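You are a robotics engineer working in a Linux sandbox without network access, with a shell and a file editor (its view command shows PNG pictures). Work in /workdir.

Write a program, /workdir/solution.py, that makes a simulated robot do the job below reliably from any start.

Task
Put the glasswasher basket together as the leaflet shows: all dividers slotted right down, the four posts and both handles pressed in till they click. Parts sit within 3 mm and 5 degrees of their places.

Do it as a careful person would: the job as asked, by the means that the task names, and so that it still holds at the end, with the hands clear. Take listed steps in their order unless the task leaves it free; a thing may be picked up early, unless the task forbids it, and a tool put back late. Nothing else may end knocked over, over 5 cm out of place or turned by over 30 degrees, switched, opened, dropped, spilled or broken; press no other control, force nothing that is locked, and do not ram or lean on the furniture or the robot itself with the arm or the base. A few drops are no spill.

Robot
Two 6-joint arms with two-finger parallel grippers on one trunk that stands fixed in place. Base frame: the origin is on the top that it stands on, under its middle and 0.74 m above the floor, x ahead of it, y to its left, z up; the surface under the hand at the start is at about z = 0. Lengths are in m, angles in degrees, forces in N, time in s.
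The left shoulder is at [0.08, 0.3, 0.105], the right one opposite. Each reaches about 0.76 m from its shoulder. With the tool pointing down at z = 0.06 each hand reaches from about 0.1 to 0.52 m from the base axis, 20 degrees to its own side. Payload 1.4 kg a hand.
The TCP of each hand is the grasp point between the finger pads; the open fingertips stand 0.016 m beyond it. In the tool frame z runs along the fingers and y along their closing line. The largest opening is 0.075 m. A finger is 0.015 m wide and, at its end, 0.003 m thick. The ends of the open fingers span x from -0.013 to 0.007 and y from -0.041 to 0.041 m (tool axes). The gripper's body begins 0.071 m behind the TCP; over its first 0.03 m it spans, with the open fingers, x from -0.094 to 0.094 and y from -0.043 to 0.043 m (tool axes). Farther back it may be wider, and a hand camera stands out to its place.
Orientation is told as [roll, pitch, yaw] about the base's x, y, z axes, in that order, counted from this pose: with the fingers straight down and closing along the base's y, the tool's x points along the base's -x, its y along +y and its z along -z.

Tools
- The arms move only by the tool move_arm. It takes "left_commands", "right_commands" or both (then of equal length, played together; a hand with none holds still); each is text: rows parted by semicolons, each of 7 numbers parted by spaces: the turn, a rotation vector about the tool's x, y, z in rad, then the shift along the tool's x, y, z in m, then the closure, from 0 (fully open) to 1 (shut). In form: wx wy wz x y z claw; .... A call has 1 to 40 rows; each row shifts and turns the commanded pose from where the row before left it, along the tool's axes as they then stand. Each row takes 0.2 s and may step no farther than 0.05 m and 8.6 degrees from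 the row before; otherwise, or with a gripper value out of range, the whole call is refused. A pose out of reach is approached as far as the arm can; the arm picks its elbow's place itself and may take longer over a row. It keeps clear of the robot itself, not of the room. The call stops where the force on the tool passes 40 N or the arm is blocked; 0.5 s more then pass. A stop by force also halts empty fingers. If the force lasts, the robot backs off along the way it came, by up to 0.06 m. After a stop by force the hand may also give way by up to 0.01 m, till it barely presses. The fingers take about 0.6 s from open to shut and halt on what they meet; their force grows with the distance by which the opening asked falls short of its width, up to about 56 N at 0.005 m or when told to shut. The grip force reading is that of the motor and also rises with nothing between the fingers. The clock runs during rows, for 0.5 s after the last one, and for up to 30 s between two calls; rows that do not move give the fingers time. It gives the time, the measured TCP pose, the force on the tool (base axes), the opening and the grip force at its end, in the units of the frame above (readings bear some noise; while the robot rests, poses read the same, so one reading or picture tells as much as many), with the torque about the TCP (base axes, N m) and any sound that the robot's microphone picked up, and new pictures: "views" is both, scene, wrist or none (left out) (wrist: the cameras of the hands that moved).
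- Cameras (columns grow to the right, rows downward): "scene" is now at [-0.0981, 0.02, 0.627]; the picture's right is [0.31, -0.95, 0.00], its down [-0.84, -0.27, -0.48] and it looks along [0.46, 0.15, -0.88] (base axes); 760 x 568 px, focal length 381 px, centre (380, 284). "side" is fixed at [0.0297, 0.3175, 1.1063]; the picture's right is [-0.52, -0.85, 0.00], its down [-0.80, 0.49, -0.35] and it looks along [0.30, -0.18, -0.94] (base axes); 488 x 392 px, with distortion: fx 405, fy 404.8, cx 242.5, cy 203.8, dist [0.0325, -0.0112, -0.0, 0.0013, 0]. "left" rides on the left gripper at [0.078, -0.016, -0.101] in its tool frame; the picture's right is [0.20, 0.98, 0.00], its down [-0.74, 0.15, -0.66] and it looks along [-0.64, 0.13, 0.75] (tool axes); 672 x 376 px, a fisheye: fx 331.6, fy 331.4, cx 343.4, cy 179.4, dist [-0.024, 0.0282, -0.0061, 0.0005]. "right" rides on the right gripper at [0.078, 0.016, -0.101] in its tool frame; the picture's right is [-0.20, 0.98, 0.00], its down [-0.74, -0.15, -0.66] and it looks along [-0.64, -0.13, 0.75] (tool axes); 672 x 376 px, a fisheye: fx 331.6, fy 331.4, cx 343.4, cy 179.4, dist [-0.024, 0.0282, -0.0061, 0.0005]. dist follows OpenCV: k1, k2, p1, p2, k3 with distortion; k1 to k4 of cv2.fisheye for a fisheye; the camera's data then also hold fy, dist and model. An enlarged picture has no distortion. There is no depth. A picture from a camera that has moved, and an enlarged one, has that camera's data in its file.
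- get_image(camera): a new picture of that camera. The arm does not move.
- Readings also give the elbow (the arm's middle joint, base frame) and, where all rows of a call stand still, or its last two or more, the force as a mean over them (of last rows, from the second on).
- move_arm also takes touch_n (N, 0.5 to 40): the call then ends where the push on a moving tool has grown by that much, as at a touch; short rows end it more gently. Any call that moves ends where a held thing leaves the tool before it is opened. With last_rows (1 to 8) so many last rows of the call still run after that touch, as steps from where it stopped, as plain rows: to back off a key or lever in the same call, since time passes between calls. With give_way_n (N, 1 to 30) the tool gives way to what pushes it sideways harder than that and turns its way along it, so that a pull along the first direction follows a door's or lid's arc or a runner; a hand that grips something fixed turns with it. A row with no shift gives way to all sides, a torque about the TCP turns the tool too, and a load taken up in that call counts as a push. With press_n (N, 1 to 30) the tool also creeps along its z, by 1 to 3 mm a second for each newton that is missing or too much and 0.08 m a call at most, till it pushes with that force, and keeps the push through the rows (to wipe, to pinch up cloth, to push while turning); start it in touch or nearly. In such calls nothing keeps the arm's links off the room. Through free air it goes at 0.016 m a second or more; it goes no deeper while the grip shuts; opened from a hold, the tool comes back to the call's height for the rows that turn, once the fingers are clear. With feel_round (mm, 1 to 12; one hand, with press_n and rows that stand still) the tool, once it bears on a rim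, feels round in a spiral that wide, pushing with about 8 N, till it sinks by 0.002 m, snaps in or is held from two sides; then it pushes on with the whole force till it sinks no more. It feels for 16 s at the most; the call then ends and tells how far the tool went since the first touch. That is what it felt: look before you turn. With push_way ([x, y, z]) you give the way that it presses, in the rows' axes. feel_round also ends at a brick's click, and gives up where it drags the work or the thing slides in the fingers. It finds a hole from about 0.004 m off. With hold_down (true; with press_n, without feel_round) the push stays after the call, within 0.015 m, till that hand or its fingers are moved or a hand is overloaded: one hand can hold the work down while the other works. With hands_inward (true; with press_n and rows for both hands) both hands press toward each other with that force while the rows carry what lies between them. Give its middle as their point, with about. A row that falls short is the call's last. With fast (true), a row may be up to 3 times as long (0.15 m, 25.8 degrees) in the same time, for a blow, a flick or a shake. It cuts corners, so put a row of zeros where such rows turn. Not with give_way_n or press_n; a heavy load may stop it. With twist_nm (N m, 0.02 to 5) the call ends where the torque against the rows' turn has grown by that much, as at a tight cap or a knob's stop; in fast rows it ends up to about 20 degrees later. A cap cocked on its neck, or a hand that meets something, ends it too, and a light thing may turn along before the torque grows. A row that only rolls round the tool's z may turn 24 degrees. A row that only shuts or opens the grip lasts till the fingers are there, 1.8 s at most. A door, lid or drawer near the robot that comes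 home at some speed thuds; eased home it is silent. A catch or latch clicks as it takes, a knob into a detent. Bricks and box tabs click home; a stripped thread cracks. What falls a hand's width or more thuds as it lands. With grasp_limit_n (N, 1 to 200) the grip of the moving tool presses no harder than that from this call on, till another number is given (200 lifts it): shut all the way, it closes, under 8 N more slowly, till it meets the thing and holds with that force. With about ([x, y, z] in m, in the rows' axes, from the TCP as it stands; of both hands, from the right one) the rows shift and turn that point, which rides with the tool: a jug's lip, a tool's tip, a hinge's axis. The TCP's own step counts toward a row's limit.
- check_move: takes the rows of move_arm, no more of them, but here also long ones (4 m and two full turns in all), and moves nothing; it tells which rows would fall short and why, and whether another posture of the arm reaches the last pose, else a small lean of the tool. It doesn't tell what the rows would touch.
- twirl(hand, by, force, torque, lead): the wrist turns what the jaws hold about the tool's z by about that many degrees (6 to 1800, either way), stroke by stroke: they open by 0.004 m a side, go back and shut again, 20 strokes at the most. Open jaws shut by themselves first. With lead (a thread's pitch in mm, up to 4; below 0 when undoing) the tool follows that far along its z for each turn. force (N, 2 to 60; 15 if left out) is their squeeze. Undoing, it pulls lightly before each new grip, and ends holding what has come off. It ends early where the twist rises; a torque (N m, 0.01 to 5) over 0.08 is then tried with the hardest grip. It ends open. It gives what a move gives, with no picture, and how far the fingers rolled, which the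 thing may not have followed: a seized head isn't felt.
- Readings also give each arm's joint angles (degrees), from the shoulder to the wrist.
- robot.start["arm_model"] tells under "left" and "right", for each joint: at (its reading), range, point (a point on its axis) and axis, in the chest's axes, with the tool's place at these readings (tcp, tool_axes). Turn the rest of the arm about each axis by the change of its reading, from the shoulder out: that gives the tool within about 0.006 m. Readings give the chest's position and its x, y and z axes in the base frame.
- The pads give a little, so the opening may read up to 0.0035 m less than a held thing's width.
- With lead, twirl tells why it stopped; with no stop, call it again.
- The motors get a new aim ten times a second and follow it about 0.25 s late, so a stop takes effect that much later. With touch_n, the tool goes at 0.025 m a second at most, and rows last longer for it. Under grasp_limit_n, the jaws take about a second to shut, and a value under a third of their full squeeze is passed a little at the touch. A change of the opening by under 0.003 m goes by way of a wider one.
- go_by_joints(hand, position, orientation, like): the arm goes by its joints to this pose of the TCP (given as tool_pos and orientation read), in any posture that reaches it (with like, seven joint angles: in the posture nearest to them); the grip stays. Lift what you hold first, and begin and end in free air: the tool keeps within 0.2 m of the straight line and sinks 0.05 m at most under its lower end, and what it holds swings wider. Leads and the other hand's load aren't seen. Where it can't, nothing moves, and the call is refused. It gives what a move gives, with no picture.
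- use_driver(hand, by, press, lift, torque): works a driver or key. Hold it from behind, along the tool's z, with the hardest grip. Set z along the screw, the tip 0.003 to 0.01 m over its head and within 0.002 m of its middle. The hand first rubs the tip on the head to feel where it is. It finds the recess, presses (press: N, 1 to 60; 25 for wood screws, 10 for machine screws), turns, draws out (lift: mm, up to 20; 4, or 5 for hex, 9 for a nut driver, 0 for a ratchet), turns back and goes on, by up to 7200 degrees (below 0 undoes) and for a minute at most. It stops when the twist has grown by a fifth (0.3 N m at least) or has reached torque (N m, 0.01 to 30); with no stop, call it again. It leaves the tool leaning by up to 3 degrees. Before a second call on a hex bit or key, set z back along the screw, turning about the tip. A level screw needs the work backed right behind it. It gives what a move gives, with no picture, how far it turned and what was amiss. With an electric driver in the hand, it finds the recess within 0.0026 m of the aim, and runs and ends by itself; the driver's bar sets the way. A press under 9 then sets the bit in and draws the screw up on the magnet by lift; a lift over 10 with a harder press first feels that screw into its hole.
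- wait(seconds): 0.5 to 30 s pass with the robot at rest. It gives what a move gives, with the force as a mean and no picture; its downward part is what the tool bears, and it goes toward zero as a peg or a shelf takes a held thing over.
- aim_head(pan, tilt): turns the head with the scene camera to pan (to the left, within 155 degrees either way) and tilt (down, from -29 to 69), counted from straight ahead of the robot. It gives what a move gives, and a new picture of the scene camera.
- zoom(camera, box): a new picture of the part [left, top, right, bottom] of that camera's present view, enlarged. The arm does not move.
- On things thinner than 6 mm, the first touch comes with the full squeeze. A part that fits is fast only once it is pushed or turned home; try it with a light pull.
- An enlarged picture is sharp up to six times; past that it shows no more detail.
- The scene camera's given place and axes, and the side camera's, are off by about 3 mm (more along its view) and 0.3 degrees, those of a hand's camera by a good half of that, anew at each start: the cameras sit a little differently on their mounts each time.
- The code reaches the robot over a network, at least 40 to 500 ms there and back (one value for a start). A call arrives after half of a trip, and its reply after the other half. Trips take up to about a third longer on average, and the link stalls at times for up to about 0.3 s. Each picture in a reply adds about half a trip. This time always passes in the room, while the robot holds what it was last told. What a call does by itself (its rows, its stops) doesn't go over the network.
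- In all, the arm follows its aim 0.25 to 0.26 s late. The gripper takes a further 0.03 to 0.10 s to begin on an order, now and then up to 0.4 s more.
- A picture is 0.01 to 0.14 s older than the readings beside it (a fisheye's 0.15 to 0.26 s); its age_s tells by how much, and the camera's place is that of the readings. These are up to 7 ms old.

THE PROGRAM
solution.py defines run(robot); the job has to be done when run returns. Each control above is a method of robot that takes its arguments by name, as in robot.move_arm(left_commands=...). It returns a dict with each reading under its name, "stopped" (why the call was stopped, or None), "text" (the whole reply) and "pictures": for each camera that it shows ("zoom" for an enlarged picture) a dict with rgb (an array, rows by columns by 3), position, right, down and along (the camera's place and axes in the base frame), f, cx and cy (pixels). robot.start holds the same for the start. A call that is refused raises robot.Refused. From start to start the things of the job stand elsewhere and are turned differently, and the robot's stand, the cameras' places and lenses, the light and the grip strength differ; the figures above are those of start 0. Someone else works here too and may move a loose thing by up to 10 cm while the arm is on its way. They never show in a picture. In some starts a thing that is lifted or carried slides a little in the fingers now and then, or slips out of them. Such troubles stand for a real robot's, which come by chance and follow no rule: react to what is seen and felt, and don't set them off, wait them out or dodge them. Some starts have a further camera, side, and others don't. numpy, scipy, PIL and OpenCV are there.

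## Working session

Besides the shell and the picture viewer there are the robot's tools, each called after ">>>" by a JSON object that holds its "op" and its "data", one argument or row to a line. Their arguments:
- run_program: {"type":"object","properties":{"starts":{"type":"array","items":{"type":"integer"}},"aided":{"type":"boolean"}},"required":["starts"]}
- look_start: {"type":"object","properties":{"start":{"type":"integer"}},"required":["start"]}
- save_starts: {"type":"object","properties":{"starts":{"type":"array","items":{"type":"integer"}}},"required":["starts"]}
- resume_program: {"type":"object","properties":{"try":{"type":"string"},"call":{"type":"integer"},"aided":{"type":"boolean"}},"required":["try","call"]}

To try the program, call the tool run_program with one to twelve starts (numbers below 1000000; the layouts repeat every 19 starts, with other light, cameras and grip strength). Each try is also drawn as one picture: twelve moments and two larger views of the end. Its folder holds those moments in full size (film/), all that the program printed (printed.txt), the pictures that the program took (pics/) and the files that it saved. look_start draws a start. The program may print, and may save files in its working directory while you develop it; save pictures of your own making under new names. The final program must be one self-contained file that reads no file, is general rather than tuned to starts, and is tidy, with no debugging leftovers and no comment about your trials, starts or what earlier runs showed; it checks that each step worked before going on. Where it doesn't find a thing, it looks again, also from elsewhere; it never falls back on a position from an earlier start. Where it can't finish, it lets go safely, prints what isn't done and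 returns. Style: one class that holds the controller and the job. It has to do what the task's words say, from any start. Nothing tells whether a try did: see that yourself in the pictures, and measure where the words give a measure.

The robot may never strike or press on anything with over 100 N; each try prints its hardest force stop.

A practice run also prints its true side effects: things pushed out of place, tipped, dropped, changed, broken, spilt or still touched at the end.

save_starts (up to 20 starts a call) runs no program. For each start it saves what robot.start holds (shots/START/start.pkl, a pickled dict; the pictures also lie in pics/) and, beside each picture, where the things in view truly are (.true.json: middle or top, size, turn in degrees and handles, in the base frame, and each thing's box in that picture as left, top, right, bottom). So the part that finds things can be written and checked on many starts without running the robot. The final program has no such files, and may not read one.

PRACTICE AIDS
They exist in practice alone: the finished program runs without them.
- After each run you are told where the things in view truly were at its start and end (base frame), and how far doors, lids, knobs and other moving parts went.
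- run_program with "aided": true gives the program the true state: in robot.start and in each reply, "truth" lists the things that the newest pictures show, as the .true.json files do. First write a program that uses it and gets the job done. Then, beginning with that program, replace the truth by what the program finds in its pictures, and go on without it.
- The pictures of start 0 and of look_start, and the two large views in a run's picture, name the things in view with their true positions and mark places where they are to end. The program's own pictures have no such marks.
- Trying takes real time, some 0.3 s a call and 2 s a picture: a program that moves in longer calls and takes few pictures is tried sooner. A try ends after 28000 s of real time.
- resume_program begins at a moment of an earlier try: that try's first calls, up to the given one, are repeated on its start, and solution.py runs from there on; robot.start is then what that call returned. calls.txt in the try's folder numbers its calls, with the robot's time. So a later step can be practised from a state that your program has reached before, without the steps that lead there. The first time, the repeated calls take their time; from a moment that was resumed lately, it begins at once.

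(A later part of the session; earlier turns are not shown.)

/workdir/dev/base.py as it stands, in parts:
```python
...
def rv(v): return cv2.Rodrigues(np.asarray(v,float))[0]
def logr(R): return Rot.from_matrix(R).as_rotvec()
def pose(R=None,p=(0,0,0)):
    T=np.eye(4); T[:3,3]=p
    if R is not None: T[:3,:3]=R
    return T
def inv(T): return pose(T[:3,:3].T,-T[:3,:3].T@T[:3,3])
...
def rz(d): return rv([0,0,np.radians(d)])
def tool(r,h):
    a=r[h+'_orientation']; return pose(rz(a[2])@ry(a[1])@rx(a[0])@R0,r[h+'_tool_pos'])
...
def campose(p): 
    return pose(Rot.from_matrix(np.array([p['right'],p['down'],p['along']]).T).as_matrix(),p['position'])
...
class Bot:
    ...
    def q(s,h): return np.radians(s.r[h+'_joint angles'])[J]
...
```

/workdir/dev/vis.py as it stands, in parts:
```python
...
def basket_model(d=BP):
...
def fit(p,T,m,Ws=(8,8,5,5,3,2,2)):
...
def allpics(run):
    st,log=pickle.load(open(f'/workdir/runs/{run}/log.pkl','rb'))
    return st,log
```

>>> {"op": "run_program", "data": {
  "starts": [1,4,12],
  "aided": true
}}

```text
start 1: the program ran to its end; ended at 69 s after 44 calls; force stops 0; side effects: none; picture: runs/008_start1/film.png
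truly, at the start (base frame, m): glasswasher basket middle [0.294, -0.005, 0.036], turned -94.0 degrees; long divider middle [0.348, 0.349, 0.034], turned 3.0 degrees; long divider middle [0.35, 0.299, 0.034], turned 3.0 degrees; cross divider middle [0.289, -0.278, 0.034], turned -93.0 degrees; cross divider middle [0.287, -0.323, 0.034], turned -93.0 degrees; cross divider middle [0.284, -0.368, 0.034], turned -93.0 degrees; cross divider middle [0.282, -0.413, 0.034], turned -93.0 degrees; stacking post middle [0.472, -0.288, 0.052], turned -93.0 degrees; stacking post middle [0.469, -0.333, 0.052], turned -93.0 degrees; stacking post middle [0.467, -0.378, 0.052], turned -93.0 degrees; stacking post middle [0.465, -0.423, 0.052], turned -93.0 degrees; basket handle middle [0.259, 0.414, 0.039], turned -87.0 degrees; basket handle middle [0.429, 0.423, 0.039], turned -87.0 degrees; basket handle pan middle [0.347, 0.364, 0.012], turned -87.0 degrees; basket post pan middle [0.328, -0.348, 0.012], turned -93.0 degrees; glasswasher basket leaflet middle [0.568, -0.001, 0.133], turned -90.0 degrees
truly, at the end (base frame, m): glasswasher basket middle [0.294, -0.005, 0.036], turned -94.0 degrees; long divider middle [0.348, 0.349, 0.034], turned 3.0 degrees; long divider middle [0.35, 0.299, 0.034], turned 3.0 degrees; cross divider middle [0.289, -0.278, 0.034], turned -93.0 degrees; cross divider middle [0.287, -0.323, 0.034], turned -93.0 degrees; cross divider middle [0.284, -0.368, 0.034], turned -93.0 degrees; cross divider middle [0.282, -0.413, 0.034], turned -93.0 degrees; stacking post middle [0.472, -0.288, 0.052], turned -93.0 degrees; stacking post middle [0.469, -0.333, 0.052], turned -93.0 degrees; stacking post middle [0.467, -0.378, 0.052], turned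 -93.0 degrees; stacking post middle [0.465, -0.423, 0.052], turned -93.0 degrees; basket handle middle [0.259, 0.414, 0.039], turned -87.0 degrees; basket handle middle [0.429, 0.423, 0.039], turned -87.0 degrees; basket post pan middle [0.328, -0.348, 0.012], turned -93.0 degrees; basket handle pan middle [0.347, 0.364, 0.012], turned -87.0 degrees; blue tape gun middle [0.214, 0.695, 0.029], turned 5.0 degrees
 -0.6] 
movetime 2.4
zoomtime 1.95
view left 28.5 err [ 1.  -0.5  1.6] [-0.1 -0.6 -0.6] F [-3.3, 4.0, -2.2] w 0.0749 [53.0, 18.7, 0.0, 78.0, 76.6, 109.4, 71.3] 
movetime 3.4
zoomtime 2.66
view left 32.6 err [ 1.8 -3.1 -3. ] [ 0.4 -0.   0.4] F [-0.8, -1.2, 0.3] w 0.0749 [49.0, 12.2, 0.0, 88.0, 61.2, 83.4, -19.5] 
movetime 2.52
zoomtime 1.93
small left 34.3 err [ 0.6 -0.4  1. ] [ 0.1 -0.6  0.5] F [-1.7, 1.9, -1.8] w 0.0749 [47.9, 12.2, 0.0, 87.1, 61.6, 83.2, -20.5] 
movetime 1.35
zoomtime 2.47
small left 35.9 err [ 5.7 -1.8  0.6] [ 0.2 -0.4  0.2] F [3.5, -0.7, 0.4] w 0.0749 [48.4, 12.1, 0.0, 87.3, 61.6, 83.2, -20.3] 
movetime 1.28
zoomtime 1.94
small left 37.4 err [ 1.8 -2.1 -3.1] [0.8 0.2 0.3] F [1.9, -4.1, 1.7] w 0.0749 [48.1, 11.1, 0.0, 89.3, 61.6, 83.2, -20.5] 
movetime 1.05
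zoomtime 1.85
small left 39.0 err [ 0.8  3.2 -1.9] [0.6 0.  0.2] F [-2.0, 3.2, -1.8] w 0.0749 [48.5, 11.2, 0.0, 89.0, 61.6, 83.2, -20.3] 
movetime 1.49
zoomtime 1.85
small left 40.6 err [ 2.1  0.5 -1.7] [-0.1 -0.5 -0. ] F [-1.8, 2.3, -1.8] w 0.0749 [48.6, 11.1, 0.0, 86.8, 62.9, 83.2, -20.3] 
movetime 1.67
zoomtime 1.91
small left 42.2 err [1.1 1.3 2.4] [ 0.2 -0.3  0. ] F [1.5, -0.4, 1.9] w 0.0749 [48.6, 11.1, 0.0, 88.2, 61.9, 83.2, -20.3] 
movetime 0.92
zoomtime 1.77
park left 45.6 err [ 1.5  2.9 -0.8] [ 0.3 -0.1  0.5] F [0.2, -2.3, -0.4] w 0.0749 [-0.8, -42.3, 0.0, 115.3, 76.9, 90.2, -0.4] 
movetime 3.26
view right 49.2 err [ 2.2 -4.5  0.9] [-0.2 -0.3 -0.7] F [-2.2, -2.5, -1.4] w 0.0748 [41.8, 6.7, 0.0, 92.9, 70.0, 79.4, -46.5] 
movetime 3.33
zoomtime 2.53
view right 53.2 err [ 1.5  3.  -1.2] [0.7 0.3 0.3] F [1.5, 0.7, 0.5] w 0.0748 [45.8, -1.7, 0.0, 102.1, 72.2, 96.5, 45.1] 
movetime 2.87
zoomtime 2.58
view right 56.1 err [-3.  -2.2  2.1] [-0.2 -0.1 -0.5] F [-0.4, -1.3, 0.5] w 0.0748 [48.2, 4.1, 0.0, 100.6, 40.5, 89.5, -1.2] 
movetime 2.64
zoomtime 1.84
view right 58.7 err [ 0.4 -4.4  1.6] [ 0.2 -0.7  0.3] F [-2.2, -3.6, -1.7] w 0.0748 [56.6, 12.1, 0.0, 91.9, 75.5, 90.5, 6.4] 
movetime 2.3
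zoomtime 2.28
view right 61.5 err [ 0.3 -1.7 -1.4] [-0.8  0.7 -0.8] F [1.2, 3.2, 0.7] w 0.0748 [57.5, 7.8, 0.0, 103.9, 24.3, 88.6, -1.1] 
movetime 2.05
zoomtime 1.89
view right 65.3 err [-1.4 -1.3  1.3] [ 0.1 -0.3  0.8] F [-2.6, -2.6, -1.1] w 0.0748 [52.0, 16.1, 0.0, 81.4, 75.6, 109.0, 70.2] 
movetime 2.99
zoomtime 2.49
park right 68.5 err [-0.2 -1.  -0.5] [-0.2 -0.7 -0.3] F [1.0, 2.7, 2.7] w 0.0748 [-0.1, -43.2, 0.0, 115.7, 76.8, 90.3, 0.1] 
movetime 2.3
T1 1797952758.1258328 101.30835008621216

start 4: the program ran to its end; ended at 63 s after 44 calls; force stops 0; side effects: none; picture: runs/008_start4/film.png
truly, at the start (base frame, m): glasswasher basket middle [0.299, 0.049, 0.036], turned -91.0 degrees; long divider middle [0.321, 0.374, 0.034], turned -1.0 degrees; long divider middle [0.32, 0.324, 0.034], turned -1.0 degrees; cross divider middle [0.276, -0.214, 0.034], turned -91.0 degrees; cross divider middle [0.275, -0.259, 0.034], turned -91.0 degrees; cross divider middle [0.274, -0.304, 0.034], turned -91.0 degrees; cross divider middle [0.273, -0.349, 0.034], turned -91.0 degrees; stacking post middle [0.459, -0.218, 0.052], turned -91.0 degrees; stacking post middle [0.458, -0.263, 0.052], turned -91.0 degrees; stacking post middle [0.457, -0.308, 0.052], turned -91.0 degrees; stacking post middle [0.456, -0.353, 0.052], turned -91.0 degrees; basket handle middle [0.237, 0.445, 0.039], turned -91.0 degrees; basket handle middle [0.407, 0.443, 0.039], turned -91.0 degrees; basket post pan middle [0.318, -0.282, 0.012], turned -91.0 degrees; basket handle pan middle [0.321, 0.389, 0.012], turned -91.0 degrees; glasswasher basket leaflet middle [0.575, 0.05, 0.133], turned -90.0 degrees
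truly, at the end (base frame, m): glasswasher basket middle [0.299, 0.049, 0.036], turned -91.0 degrees; long divider middle [0.321, 0.374, 0.034], turned -1.0 degrees; long divider middle [0.32, 0.324, 0.034], turned -1.0 degrees; cross divider middle [0.276, -0.214, 0.034], turned -91.0 degrees; cross divider middle [0.275, -0.259, 0.034], turned -91.0 degrees; cross divider middle [0.274, -0.304, 0.034], turned -91.0 degrees; cross divider middle [0.273, -0.349, 0.034], turned -91.0 degrees; stacking post middle [0.459, -0.218, 0.052], turned -91.0 degrees; stacking post middle [0.458, -0.263, 0.052], turned -91.0 degrees; stacking post middle [0.457, -0.308, 0.052], turned -91.0 degrees; stacking post middle [0.456, -0.353, 0.052], turned -91.0 degrees; basket handle middle [0.237, 0.445, 0.039], turned -91.0 degrees; basket handle middle [0.407, 0.443, 0.039], turned -91.0 degrees; basket post pan middle [0.318, -0.282, 0.012], turned -91.0 degrees; basket handle pan middle [0.321, 0.389, 0.012], turned -91.0 degrees
2, -4.9] 
movetime 2.17
zoomtime 1.66
view left 25.5 err [-1.8 -2.4 -1. ] [-0.7 -0.1 -0.5] F [-1.4, 2.2, -1.0] w 0.0748 [46.8, 9.1, 0.0, 90.6, 71.4, 107.9, 65.0] 
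movetime 2.24
zoomtime 2.34
view left 29.2 err [ 0.   0.5 -2.5] [ 0.4 -0.2  0.4] F [-2.6, 0.8, -1.8] w 0.0748 [41.7, 3.7, 0.0, 97.6, 61.0, 81.2, -26.6] 
movetime 3.52
zoomtime 1.94
small left 30.7 err [ 0.1  1.2 -0.2] [ 0.  -0.7  0.5] F [-2.5, 2.6, -2.6] w 0.0748 [40.6, 4.4, 0.0, 96.3, 61.1, 80.9, -27.5] 
movetime 1.09
zoomtime 2.05
small left 32.1 err [ 4.9 -1.1 -0.3] [-0.  -0.5  0.3] F [2.0, -0.9, 1.4] w 0.0748 [41.2, 4.4, 0.0, 96.4, 61.1, 80.9, -27.1] 
movetime 1.29
zoomtime 1.71
small left 33.4 err [ 3.  -3.3 -1.3] [ 0.2 -0.3  0. ] F [2.4, -1.5, 1.3] w 0.0748 [40.6, 3.6, 0.0, 97.4, 61.4, 80.7, -28.0] 
movetime 1.25
zoomtime 1.91
small left 34.8 err [ 2.1  2.9 -0.9] [ 0.2 -0.2  0. ] F [-0.9, 2.1, -1.9] w 0.0748 [41.0, 3.6, 0.0, 97.3, 61.4, 80.7, -27.7] 
movetime 1.16
zoomtime 1.75
small left 36.2 err [ 0.6  1.1 -1.1] [ 0.  -0.3 -0.2] F [-0.4, 2.7, -1.7] w 0.0748 [41.3, 3.7, 0.0, 95.1, 63.4, 80.7, -27.5] 
movetime 1.31
zoomtime 2.18
small left 37.6 err [0.8 1.4 3.6] [ 0.1 -0.3 -0.2] F [0.8, -0.1, 0.7] w 0.0748 [41.3, 3.6, 0.0, 96.2, 62.3, 80.7, -27.5] 
movetime 1.34
zoomtime 1.76
park left 40.9 err [ 5.1  2.2 -0.1] [ 0.3 -0.6  0.1] F [0.9, -2.4, -0.9] w 0.0748 [-0.7, -42.0, 0.0, 115.3, 76.1, 90.0, -0.6] 
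movetime 3.23
view right 44.4 err [ 1.2 -3.5  0.9] [-0.  -0.6 -0.9] F [-2.4, -3.5, -1.4] w 0.0749 [48.0, 15.4, 0.0, 82.4, 70.3, 80.6, -40.2] 
movetime 3.51
zoomtime 2.88
view right 48.3 err [ 1.7  1.5 -2.3] [0.4 0.2 0.4] F [2.2, 2.4, 0.9] w 0.0749 [51.9, 8.1, 0.0, 92.0, 73.5, 97.4, 51.1] 
movetime 2.95
zoomtime 1.76
view right 51.1 err [-2.1 -3.1  4.3] [ 0.1 -0.4 -0.6] F [-0.6, -1.6, 0.1] w 0.0749 [52.9, 13.6, 0.0, 89.2, 42.0, 92.2, 2.7] 
movetime 2.62
zoomtime 2.64
view right 53.3 err [ 2.1 -2.1 -0.8] [ 0.2 -0.7  0.5] F [-1.5, -3.6, -1.5] w 0.0749 [60.5, 23.9, 0.0, 76.7, 78.8, 90.5, 10.0] 
movetime 2.09
zoomtime 1.76
view right 55.9 err [-1.2 -0.1 -5.1] [-0.8  0.5 -0.2] F [0.7, 1.8, 0.7] w 0.0749 [61.3, 18.5, 0.0, 91.4, 26.0, 91.0, 1.0] 
movetime 2.53
zoomtime 1.78
view right 59.5 err [ 0.4 -1.7  1.4] [ 0.2 -0.6  0.5] F [-1.7, -2.1, -2.0] w 0.0749 [56.1, 28.2, 0.0, 64.4, 81.7, 109.8, 74.6] 
movetime 3.41
zoomtime 1.74
park right 62.9 err [ 3.2 -0.3  4.7] [-0.3 -1.  -0.7] F [1.0, 1.2, 2.9] w 0.0749 [0.6, -42.2, 0.0, 114.2, 77.0, 91.0, 0.9] 
movetime 3.17
T1 1797952752.7216208 95.90759992599487

start 12: the program ran to its end; ended at 57 s after 44 calls; force stops 0; side effects: none; picture: runs/008_start12/film.png
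truly, at the start (base frame, m): glasswasher basket middle [0.302, -0.003, 0.036], turned -95.0 degrees; long divider middle [0.365, 0.348, 0.034], turned 0.0 degrees; long divider middle [0.365, 0.298, 0.034], turned 0.0 degrees; cross divider middle [0.33, -0.261, 0.034], turned -89.0 degrees; cross divider middle [0.331, -0.306, 0.034], turned -89.0 degrees; cross divider middle [0.331, -0.351, 0.034], turned -89.0 degrees; cross divider middle [0.332, -0.396, 0.034], turned -89.0 degrees; stacking post middle [0.513, -0.259, 0.052], turned -89.0 degrees; stacking post middle [0.514, -0.304, 0.052], turned -89.0 degrees; stacking post middle [0.514, -0.349, 0.052], turned -89.0 degrees; stacking post middle [0.515, -0.394, 0.052], turned -89.0 degrees; basket handle middle [0.28, 0.418, 0.039], turned -90.0 degrees; basket handle middle [0.45, 0.418, 0.039], turned -90.0 degrees; basket post pan middle [0.374, -0.328, 0.012], turned -89.0 degrees; basket handle pan middle [0.365, 0.363, 0.012], turned -90.0 degrees; glasswasher basket leaflet middle [0.606, 0.019, 0.133], turned -90.0 degrees
truly, at the end (base frame, m): glasswasher basket middle [0.302, -0.003, 0.036], turned -95.0 degrees; long divider middle [0.365, 0.348, 0.034], turned 0.0 degrees; long divider middle [0.365, 0.298, 0.034], turned 0.0 degrees; cross divider middle [0.33, -0.261, 0.034], turned -89.0 degrees; cross divider middle [0.331, -0.306, 0.034], turned -89.0 degrees; cross divider middle [0.331, -0.351, 0.034], turned -89.0 degrees; cross divider middle [0.332, -0.396, 0.034], turned -89.0 degrees; stacking post middle [0.513, -0.259, 0.052], turned -89.0 degrees; stacking post middle [0.514, -0.304, 0.052], turned -89.0 degrees; stacking post middle [0.514, -0.349, 0.052], turned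 -89.0 degrees; stacking post middle [0.515, -0.394, 0.052], turned -89.0 degrees; basket handle middle [0.28, 0.418, 0.039], turned -90.0 degrees; basket handle middle [0.45, 0.418, 0.039], turned -90.0 degrees; basket handle pan middle [0.365, 0.363, 0.012], turned -90.0 degrees; basket post pan middle [0.374, -0.328, 0.012], turned -89.0 degrees; blue tape gun middle [0.264, 0.695, 0.029], turned 5.0 degrees
, 101.0, 24.6, 88.0, -1.5] 
movetime 2.15
zoomtime 2.65
view left 23.6 err [-1.9  0.3  2.1] [-0.1 -0.2 -0.9] F [-1.8, 2.8, -2.3] w 0.075 [51.9, 19.0, 0.0, 77.5, 76.6, 108.9, 70.0] 
movetime 3.24
zoomtime 1.75
view left 27.1 err [ 0.1 -1.  -3.8] [0.6 0.2 0.3] F [-1.4, -0.6, -0.9] w 0.075 [47.7, 12.7, 0.0, 87.5, 61.7, 82.9, -20.8] 
movetime 3.64
zoomtime 2.25
small left 28.2 err [0.2 0.3 1.1] [-0.2 -0.5  0.3] F [-3.4, 2.0, -2.5] w 0.075 [46.7, 12.8, 0.0, 86.5, 61.7, 82.6, -21.8] 
movetime 1.11
zoomtime 1.82
small left 29.3 err [ 5.5 -0.8  0.9] [-0.2 -0.5  0.1] F [2.1, -2.0, 1.7] w 0.075 [47.1, 12.7, 0.0, 86.6, 61.7, 82.6, -21.6] 
movetime 1.12
zoomtime 1.88
small left 30.4 err [ 2.3 -2.5 -3.2] [0.6 0.2 0.3] F [3.2, -2.2, 1.4] w 0.075 [46.7, 12.0, 0.0, 88.3, 61.8, 82.5, -21.8] 
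movetime 1.16
zoomtime 1.78
small left 31.6 err [ 1.2  2.8 -1.9] [0.3 0.1 0.1] F [-3.0, 2.8, -2.8] w 0.075 [47.1, 12.1, 0.0, 87.9, 61.7, 82.6, -21.5] 
movetime 1.18
zoomtime 1.75
small left 32.6 err [ 1.2  1.5 -2. ] [-0.  -0.2 -0. ] F [-1.9, 2.8, -2.9] w 0.075 [47.3, 12.1, 0.0, 85.7, 63.5, 82.6, -21.5] 
movetime 1.21
zoomtime 2.17
small left 33.8 err [1.7 0.7 3.1] [-0.  -0.2 -0. ] F [1.0, -1.1, 2.4] w 0.075 [47.3, 12.1, 0.0, 86.8, 62.3, 82.6, -21.5] 
movetime 1.03
zoomtime 1.7
park left 36.8 err [4.1 0.8 0.5] [ 0.1 -0.3  0.3] F [1.0, -3.7, -1.4] w 0.075 [-0.2, -41.9, 0.0, 115.0, 76.6, 90.1, 0.0] 
movetime 2.14
view right 40.2 err [ 2.7 -2.8  0.3] [-0.  -0.4 -0.7] F [-4.1, -3.5, -3.4] w 0.0749 [41.3, 8.5, 0.0, 91.0, 70.1, 79.2, -47.0] 
movetime 2.27
zoomtime 3.09
view right 43.7 err [2.5 3.3 0.1] [0.8 0.1 0.2] F [2.3, 2.5, 1.3] w 0.0749 [44.8, -0.1, 0.0, 100.3, 72.2, 96.4, 44.2] 
movetime 2.67
zoomtime 1.76
view right 46.2 err [-3.4 -4.9 -1.5] [-0.8  0.5 -0.8] F [-2.8, -1.8, -1.4] w 0.0749 [47.2, 5.8, 0.0, 99.2, 41.0, 89.0, -1.8] 
movetime 2.6
zoomtime 2.16
view right 48.1 err [ 0.2 -0.8  0.9] [ 0.4 -0.   0.3] F [-1.1, -3.2, -0.9] w 0.0749 [55.7, 14.3, 0.0, 89.4, 76.1, 89.8, 5.4] 
movetime 2.13
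zoomtime 1.74
view right 50.4 err [ 3.  -0.4 -2. ] [-0.5  0.4 -0.8] F [1.9, 3.4, 0.9] w 0.0749 [56.4, 9.3, 0.0, 102.4, 23.9, 88.0, -1.9] 
movetime 2.3
zoomtime 2.06
view right 53.8 err [-2.2 -0.1  1.3] [ 0.1 -0.3  0.9] F [-3.6, -5.4, -4.3] w 0.0749 [51.5, 17.8, 0.0, 79.2, 75.9, 108.9, 69.4] 
movetime 3.37
zoomtime 2.09
park right 56.7 err [ 3.9 -2.1  1.2] [-0.2 -0.3 -0.6] F [0.7, 2.3, -0.5] w 0.0749 [-0.5, -41.8, 0.0, 114.8, 76.7, 90.2, 0.0] 
movetime 2.54
T1 1797952750.4416547 93.44416880607605
```

```bash
cd /workdir; for R in $(ls -d runs/*|tail -3); do echo $R; grep -E '^T|time|scenez' $R/printed.txt | tr '\n' ' ' | sed 's/time//g'; echo; done
```

```text
runs/008_start1
T0 1797952656.817483 move 2.83 move 4.23 scenezoom 1.444002389907837 move 3.72 zoom 2.08 move 2.67 zoom 2.4 move 2.7 zoom 2.06 move 1.81 zoom 2.46 move 2.4 zoom 1.95 move 3.4 zoom 2.66 move 2.52 zoom 1.93 move 1.35 zoom 2.47 move 1.28 zoom 1.94 move 1.05 zoom 1.85 move 1.49 zoom 1.85 move 1.67 zoom 1.91 move 0.92 zoom 1.77 move 3.26 move 3.33 zoom 2.53 move 2.87 zoom 2.58 move 2.64 zoom 1.84 move 2.3 zoom 2.28 move 2.05 zoom 1.89 move 2.99 zoom 2.49 move 2.3 T1 1797952758.1258328 101.30835008621216 
runs/008_start12
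T0 1797952656.9974864 move 2.71 move 2.53 scenezoom 1.0873324871063232 move 3.16 zoom 1.93 move 3.12 zoom 2.33 move 1.79 zoom 1.82 move 1.51 zoom 2.06 move 2.15 zoom 2.65 move 3.24 zoom 1.75 move 3.64 zoom 2.25 move 1.11 zoom 1.82 move 1.12 zoom 1.88 move 1.16 zoom 1.78 move 1.18 zoom 1.75 move 1.21 zoom 2.17 move 1.03 zoom 1.7 move 2.14 move 2.27 zoom 3.09 move 2.67 zoom 1.76 move 2.6 zoom 2.16 move 2.13 zoom 1.74 move 2.3 zoom 2.06 move 3.37 zoom 2.09 move 2.54 T1 1797952750.4416547 93.44416880607605 
runs/008_start4
T0 1797952656.8140209 move 2.75 move 2.0 scenezoom 1.202402114868164 move 3.39 zoom 2.18 move 2.89 zoom 2.27 move 1.87 zoom 1.84 move 1.65 zoom 2.12 move 2.17 zoom 1.66 move 2.24 zoom 2.34 move 3.52 zoom 1.94 move 1.09 zoom 2.05 move 1.29 zoom 1.71 move 1.25 zoom 1.91 move 1.16 zoom 1.75 move 1.31 zoom 2.18 move 1.34 zoom 1.76 move 3.23 move 3.51 zoom 2.88 move 2.95 zoom 1.76 move 2.62 zoom 2.64 move 2.09 zoom 1.76 move 2.53 zoom 1.78 move 3.41 zoom 1.74 move 3.17 T1 1797952752.7216208 95.90759992599487 
```

```bash
cd /workdir
cat > dev/m4.py <<'E'
from vis import *
import itertools
m=basket_model(); out=[]; rows=[]
for run in ['008_start1','008_start4','008_start12']:
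  st,log=allpics(run); E={}; print(run)
  tr=[t for t in st['truth'] if t['name']=='glasswasher basket'][0]; B=pose(rz(tr['yaw']),[*tr['centre'][:2],0])
  for tag,r,cmd in log:
    if 'left_tool_pos' in r: last=r
    if tag in('basket','view','small') and 'zoom' in r.get('pictures',{}):
        p=r['pictures']['zoom']; C=campose(p)
        if tag=='basket':
            T,i=fit(p,inv(C)@B,m,Ws=(16,12,8,5,3,2,2)); W=C@T; e=Rot.from_matrix(W[:3,:3]).as_euler('xyz',degrees=True); print(W[:3,3]-B[:3,3],e,i['inl'],i['tot']); out.append((p,T,i)); B=pose(rz(e[2]),B[:3,3]); continue
        h=min(['left','right'],key=lambda h:np.linalg.norm(tool(last,h)[:3,3]-C[:3,3])); H=tool(last,h); best=None
        cands=[E[h]] if h in E else []
        cands+=[pose(rv(np.radians(a)),[0,0,0.004]) for a in itertools.product([0,-3,3],repeat=3)]
        for D in cands:
            try: T,i=fit(p,inv(H@D@inv(H)@C)@B,m,Ws=(14,10,6,3,2,2))
            except Exception as e: continue
            if best is None or i['inl']>best[1]['inl']: best=(T,i)
            if i['inl']>0.62*i['tot']: break
        T,i=best; Ht=B@inv(T)@inv(C)@H; D=inv(H)@Ht; E[h]=D; q=np.array(last[h+'_joint angles'])
        s=1 if h=='left' else -1
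        print(tag[0],h[0],i['inl'],i['tot'],'dp',np.round(rz(s*q[0])@(Ht-H)[:3,3]*1e3,1),'rot5',np.round(rz(-s*q[6])@np.degrees(logr(D[:3,:3])),2),'rotw',np.round(rz(s*q[0])@H[:3,:3]@np.degrees(logr(D[:3,:3])),2),np.round(q[J]).astype(int))
        if i['inl']>0.5*i['tot']: out.append((p,T,i)); rows.append((run,h,tag,q,H,Ht))
pickle.dump(out,open('/workdir/tmp/fits2.pkl','wb')); pickle.dump(rows,open('/workdir/tmp/handerr.pkl','wb'))
E
cd dev; time python3 m4.py
```

```text
008_start1
[-0.0051 -0.0024  0.0069] [ -0.1777   0.1292 -94.2598] 1034 1120
v l 639 843 dp [ 1.3 -4.7  1.2] rot5 [-1.99 -0.94 -2.3 ] rotw [ 1.49 -0.52  2.77] [ 44   8  92  70  80 -44]
v l 658 810 dp [ 5.4 -1.  -0.8] rot5 [-1.8  -1.15 -2.52] rotw [ 1.48 -1.43  2.58] [ 47   0 100  72  97  47]
v l 388 474 dp [ 1.2 -5.5  1.6] rot5 [-1.45 -0.93 -1.75] rotw [ 0.21 -0.93  2.26] [49  6 99 41 90  0]
v l 669 1003 dp [ 5.6 -3.  -3. ] rot5 [-2.08 -1.07 -2.47] rotw [ 2.06 -1.08  2.48] [57 15 89 75 90  7]
v l 265 302 dp [-0.  -4.8  0.7] rot5 [-1.46 -0.45 -1.74] rotw [-0.18 -0.43  2.27] [ 58  10 102  24  89  -1]
v l 527 650 dp [ 4.  -2.1  0.1] rot5 [-1.84 -1.27 -2.45] rotw [ 1.6  -2.01  2.09] [ 53  19  78  77 109  71]
v l 605 730 dp [ 2.1 -6.6  0. ] rot5 [-1.78 -0.84 -1.83] rotw [ 1.08 -0.63  2.38] [ 49  12  88  61  83 -20]
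s l 605 719 dp [ 2.1 -6.8  0.5] rot5 [-1.77 -0.87 -1.81] rotw [ 1.06 -0.65  2.38] [ 48  12  87  62  83 -20]
s l 610 723 dp [ 2.1 -4.9  0.3] rot5 [-1.87 -0.86 -2.06] rotw [ 1.08 -0.61  2.63] [ 48  12  87  62  83 -20]
s l 617 743 dp [ 2.1 -6.4 -0. ] rot5 [-1.78 -0.86 -1.83] rotw [ 1.1  -0.63  2.38] [ 48  11  89  62  83 -20]
s l 609 744 dp [ 1.9 -4.6  0.2] rot5 [-1.87 -0.89 -2.05] rotw [ 1.1  -0.64  2.62] [ 48  11  89  62  83 -20]
s l 606 741 dp [ 2.4 -5.1  0.5] rot5 [-1.85 -0.87 -2.05] rotw [ 1.04 -0.62  2.62] [ 49  11  87  63  83 -20]
s l 615 740 dp [ 2.  -4.8  0.4] rot5 [-1.84 -0.89 -2.05] rotw [ 1.06 -0.64  2.62] [ 49  11  88  62  83 -20]
v r 615 846 dp [-13.4  -4.4   0.1] rot5 [ 1.16 -2.48  1.99] rotw [-0.71 -2.07 -2.58] [ 42   7  93  70  79 -46]
v r 514 755 dp [-22.9   8.7  -2. ] rot5 [ 0.8  -2.79  2.78] rotw [-0.48 -3.08 -2.53] [ 46  -2 102  72  96  45]
v r 351 475 dp [-13.6  -2.2   4.5] rot5 [ 0.85 -2.41  1.79] rotw [ 0.34 -2.39 -1.98] [ 48   4 101  40  90  -1]
v r 712 1007 dp [ 8.9  9.9 -4.5] rot5 [ 0.86 -2.46  2.55] rotw [-0.83 -2.49 -2.54] [57 12 92 76 90  6]
v r 263 300 dp [ 4.2 10.8  5.4] rot5 [ 0.82 -2.03  1.76] rotw [ 0.66 -1.98 -1.87] [ 58   8 104  24  89  -1]
v r 483 641 dp [-12.   -5.8  -1. ] rot5 [ 0.81 -2.72  3.01] rotw [-0.56 -3.56 -2.04] [ 52  16  81  76 109  70]
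008_start4
[-0.0016 -0.0046  0.0026] [  0.0267   0.1273 -90.8558] 884 1121
v l 623 859 dp [ 0.5  4.  -0. ] rot5 [-2.06  1.69  1.13] rotw [ 2.27  1.42 -1.1 ] [ 35   2  98  70  78 -53]
v l 666 832 dp [-0.5  5.3 -1.1] rot5 [-1.79  1.44  1.7 ] rotw [ 2.    1.6  -1.27] [ 38  -7 107  72  96  37]
v l 343 475 dp [ 13.5 -12.3  -3.6] rot5 [-1.76  1.76  1.64] rotw [ 2.45  1.63 -0.47] [ 42  -2 107  40  86  -6]
v l 714 1060 dp [ 0.9  6.9 -0.1] rot5 [-1.94  1.44  1.48] rotw [ 1.94  1.42 -1.49] [ 51   6 100  74  89   1]
v l 188 301 dp [16.  -7.3 -6. ] rot5 [-1.81  2.04  1.61] rotw [ 2.54  1.9  -0.02] [ 52   1 112  24  85  -5]
v l 495 677 dp [ 13.4 -11.6  -1.4] rot5 [-1.79  1.09  2.27] rotw [ 2.05  1.74 -1.52] [ 47   9  91  71 108  65]
v l 544 724 dp [ 14.1 -13.4  -1.5] rot5 [-1.92  1.79  1.64] rotw [ 2.4   1.52 -1.22] [ 42   4  98  61  81 -27]
s l 534 705 dp [ 13.6 -14.2  -1.3] rot5 [-1.92  1.82  1.61] rotw [ 2.41  1.54 -1.19] [ 41   4  96  61  81 -28]
s l 532 711 dp [ 14.1 -11.7  -1.9] rot5 [-1.98  1.81  1.39] rotw [ 2.4   1.57 -0.96] [ 41   4  96  61  81 -27]
s l 556 726 dp [ 13.8 -14.   -1.9] rot5 [-1.89  1.84  1.62] rotw [ 2.37  1.56 -1.24] [ 41   4  97  61  81 -28]
s l 550 725 dp [ 13.8 -12.   -1.7] rot5 [-1.97  1.76  1.38] rotw [ 2.38  1.52 -0.97] [ 41   4  97  61  81 -28]
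s l 536 726 dp [ 14.2 -11.9  -1.6] rot5 [-1.99  1.78  1.4 ] rotw [ 2.4   1.53 -0.98] [ 41   4  95  63  81 -28]
s l 549 726 dp [ 14.2 -12.5  -1.4] rot5 [-1.96  1.83  1.43] rotw [ 2.39  1.57 -1.03] [ 41   4  96  62  81 -28]
v r 647 828 dp [ 3.6  2.8 -0.6] rot5 [ 2.45 -0.02 -2.54] rotw [-2.91 -0.44  1.95] [ 48  15  82  70  81 -40]
v r 627 769 dp [ 4.9  0.3 -2.2] rot5 [ 2.27 -0.64 -2.49] rotw [-2.54 -0.31  2.28] [52  8 92 74 97 51]
v r 386 458 dp [ 2.8  3.8 -0.2] rot5 [ 1.94 -0.25 -3.03] rotw [-3.34 -0.13  1.36] [53 14 89 42 92  3]
v r 729 1037 dp [ 6.5 -0.1 -3.1] rot5 [ 2.42 -0.41 -2.41] rotw [-2.44 -0.39  2.39] [60 24 77 79 90 10]
v r 259 302 dp [ 2.7  3.4 -1.6] rot5 [ 1.66  0.09 -3.14] rotw [-3.37  0.15  1.1 ] [61 18 91 26 91  1]
v r 533 646 dp [ 3.9  2.  -1.3] rot5 [ 2.56 -0.87 -2.61] rotw [-2.82  0.07  2.49] [ 56  28  64  82 110  75]
008_start12
[-0.001   0.0044  0.0028] [  0.0285   0.0554 -94.6633] 1021 1121
v l 624 850 dp [ 5.5  4.3 -1.3] rot5 [-1.92  1.4   3.13] rotw [ 2.51  0.81 -2.92] [ 42   9  90  70  80 -46]
v l 652 808 dp [-1.6  7.  -3.1] rot5 [-1.8   1.35  3.57] rotw [ 2.22  1.77 -3.12] [46  1 99 72 97 45]
v l 355 473 dp [ 16.5 -10.3  -4.6] rot5 [-1.76  1.51  4.  ] rotw [ 3.71  1.44 -2.34] [48  7 98 41 89 -1]
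v l 728 1064 dp [ 3.4  9.8 -2.4] rot5 [-1.89  1.25  3.4 ] rotw [ 1.92  1.25 -3.38] [56 15 88 76 90  6]
v l 197 298 dp [18.9 -4.5 -7.1] rot5 [-1.91  1.89  4.09] rotw [ 4.26  1.74 -1.67] [ 57  11 101  25  88  -2]
v l 494 683 dp [ 11.9 -10.7  -3. ] rot5 [-1.89  1.17  4.2 ] rotw [ 2.31  2.47 -3.34] [ 52  19  78  77 109  70]
v l 457 719 dp [ 18.6 -10.7  -3.1] rot5 [-1.8   1.61  3.61] rotw [ 2.89  1.15 -3.04] [ 48  13  88  62  83 -21]
s l 541 693 dp [ 18.5 -11.7  -2.7] rot5 [-1.87  1.5   3.68] rotw [ 3.02  1.   -3.03] [ 47  13  86  62  83 -22]
s l 546 695 dp [18.9 -9.4 -3.3] rot5 [-1.96  1.5   3.46] rotw [ 3.03  1.05 -2.79] [ 47  13  87  62  83 -22]
s l 559 721 dp [ 18.8 -11.3  -3.6] rot5 [-1.84  1.51  3.67] rotw [ 2.93  1.02 -3.08] [ 47  12  88  62  82 -22]
s l 564 718 dp [18.6 -9.2 -3.5] rot5 [-1.92  1.54  3.46] rotw [ 2.97  1.07 -2.84] [ 47  12  88  62  83 -22]
s l 546 717 dp [19.1 -9.3 -3.1] rot5 [-1.93  1.46  3.47] rotw [ 3.    0.99 -2.82] [ 47  12  86  64  83 -22]
s l 556 711 dp [18.8 -9.2 -2.8] rot5 [-1.93  1.48  3.48] rotw [ 3.    1.02 -2.83] [ 47  12  87  62  83 -22]
v r 652 818 dp [-2.   2.4 -4.1] rot5 [ 0.43 -0.44  4.02] rotw [ 0.31  0.32 -4.04] [ 41   8  91  70  79 -47]
v r 651 816 dp [ 0.8  0.9 -5.2] rot5 [ 0.02 -0.15  3.93] rotw [ 0.49 -0.59 -3.85] [ 45   0 100  72  96  44]
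v r 446 488 dp [-2.   3.3 -4. ] rot5 [ 0.17 -0.06  3.26] rotw [ 1.68 -0.   -2.79] [47  6 99 41 89 -2]
v r 766 1081 dp [-0.6  1.8 -6.4] rot5 [ 0.26 -0.11  4.07] rotw [-0.24 -0.1  -4.07] [56 14 89 76 90  5]
v r 273 308 dp [-2.7  2.1 -5.5] rot5 [0.09 0.35 3.19] rotw [ 2.16  0.46 -2.33] [ 56   9 102  24  88  -2]
v r 563 674 dp [-1.1  1.6 -6.7] rot5 [ 0.02 -0.08  3.75] rotw [ 0.42 -1.29 -3.5 ] [ 52  18  79  76 109  69]
real	0m5.295s
user	0m4.450s
sys	0m0.993s
```

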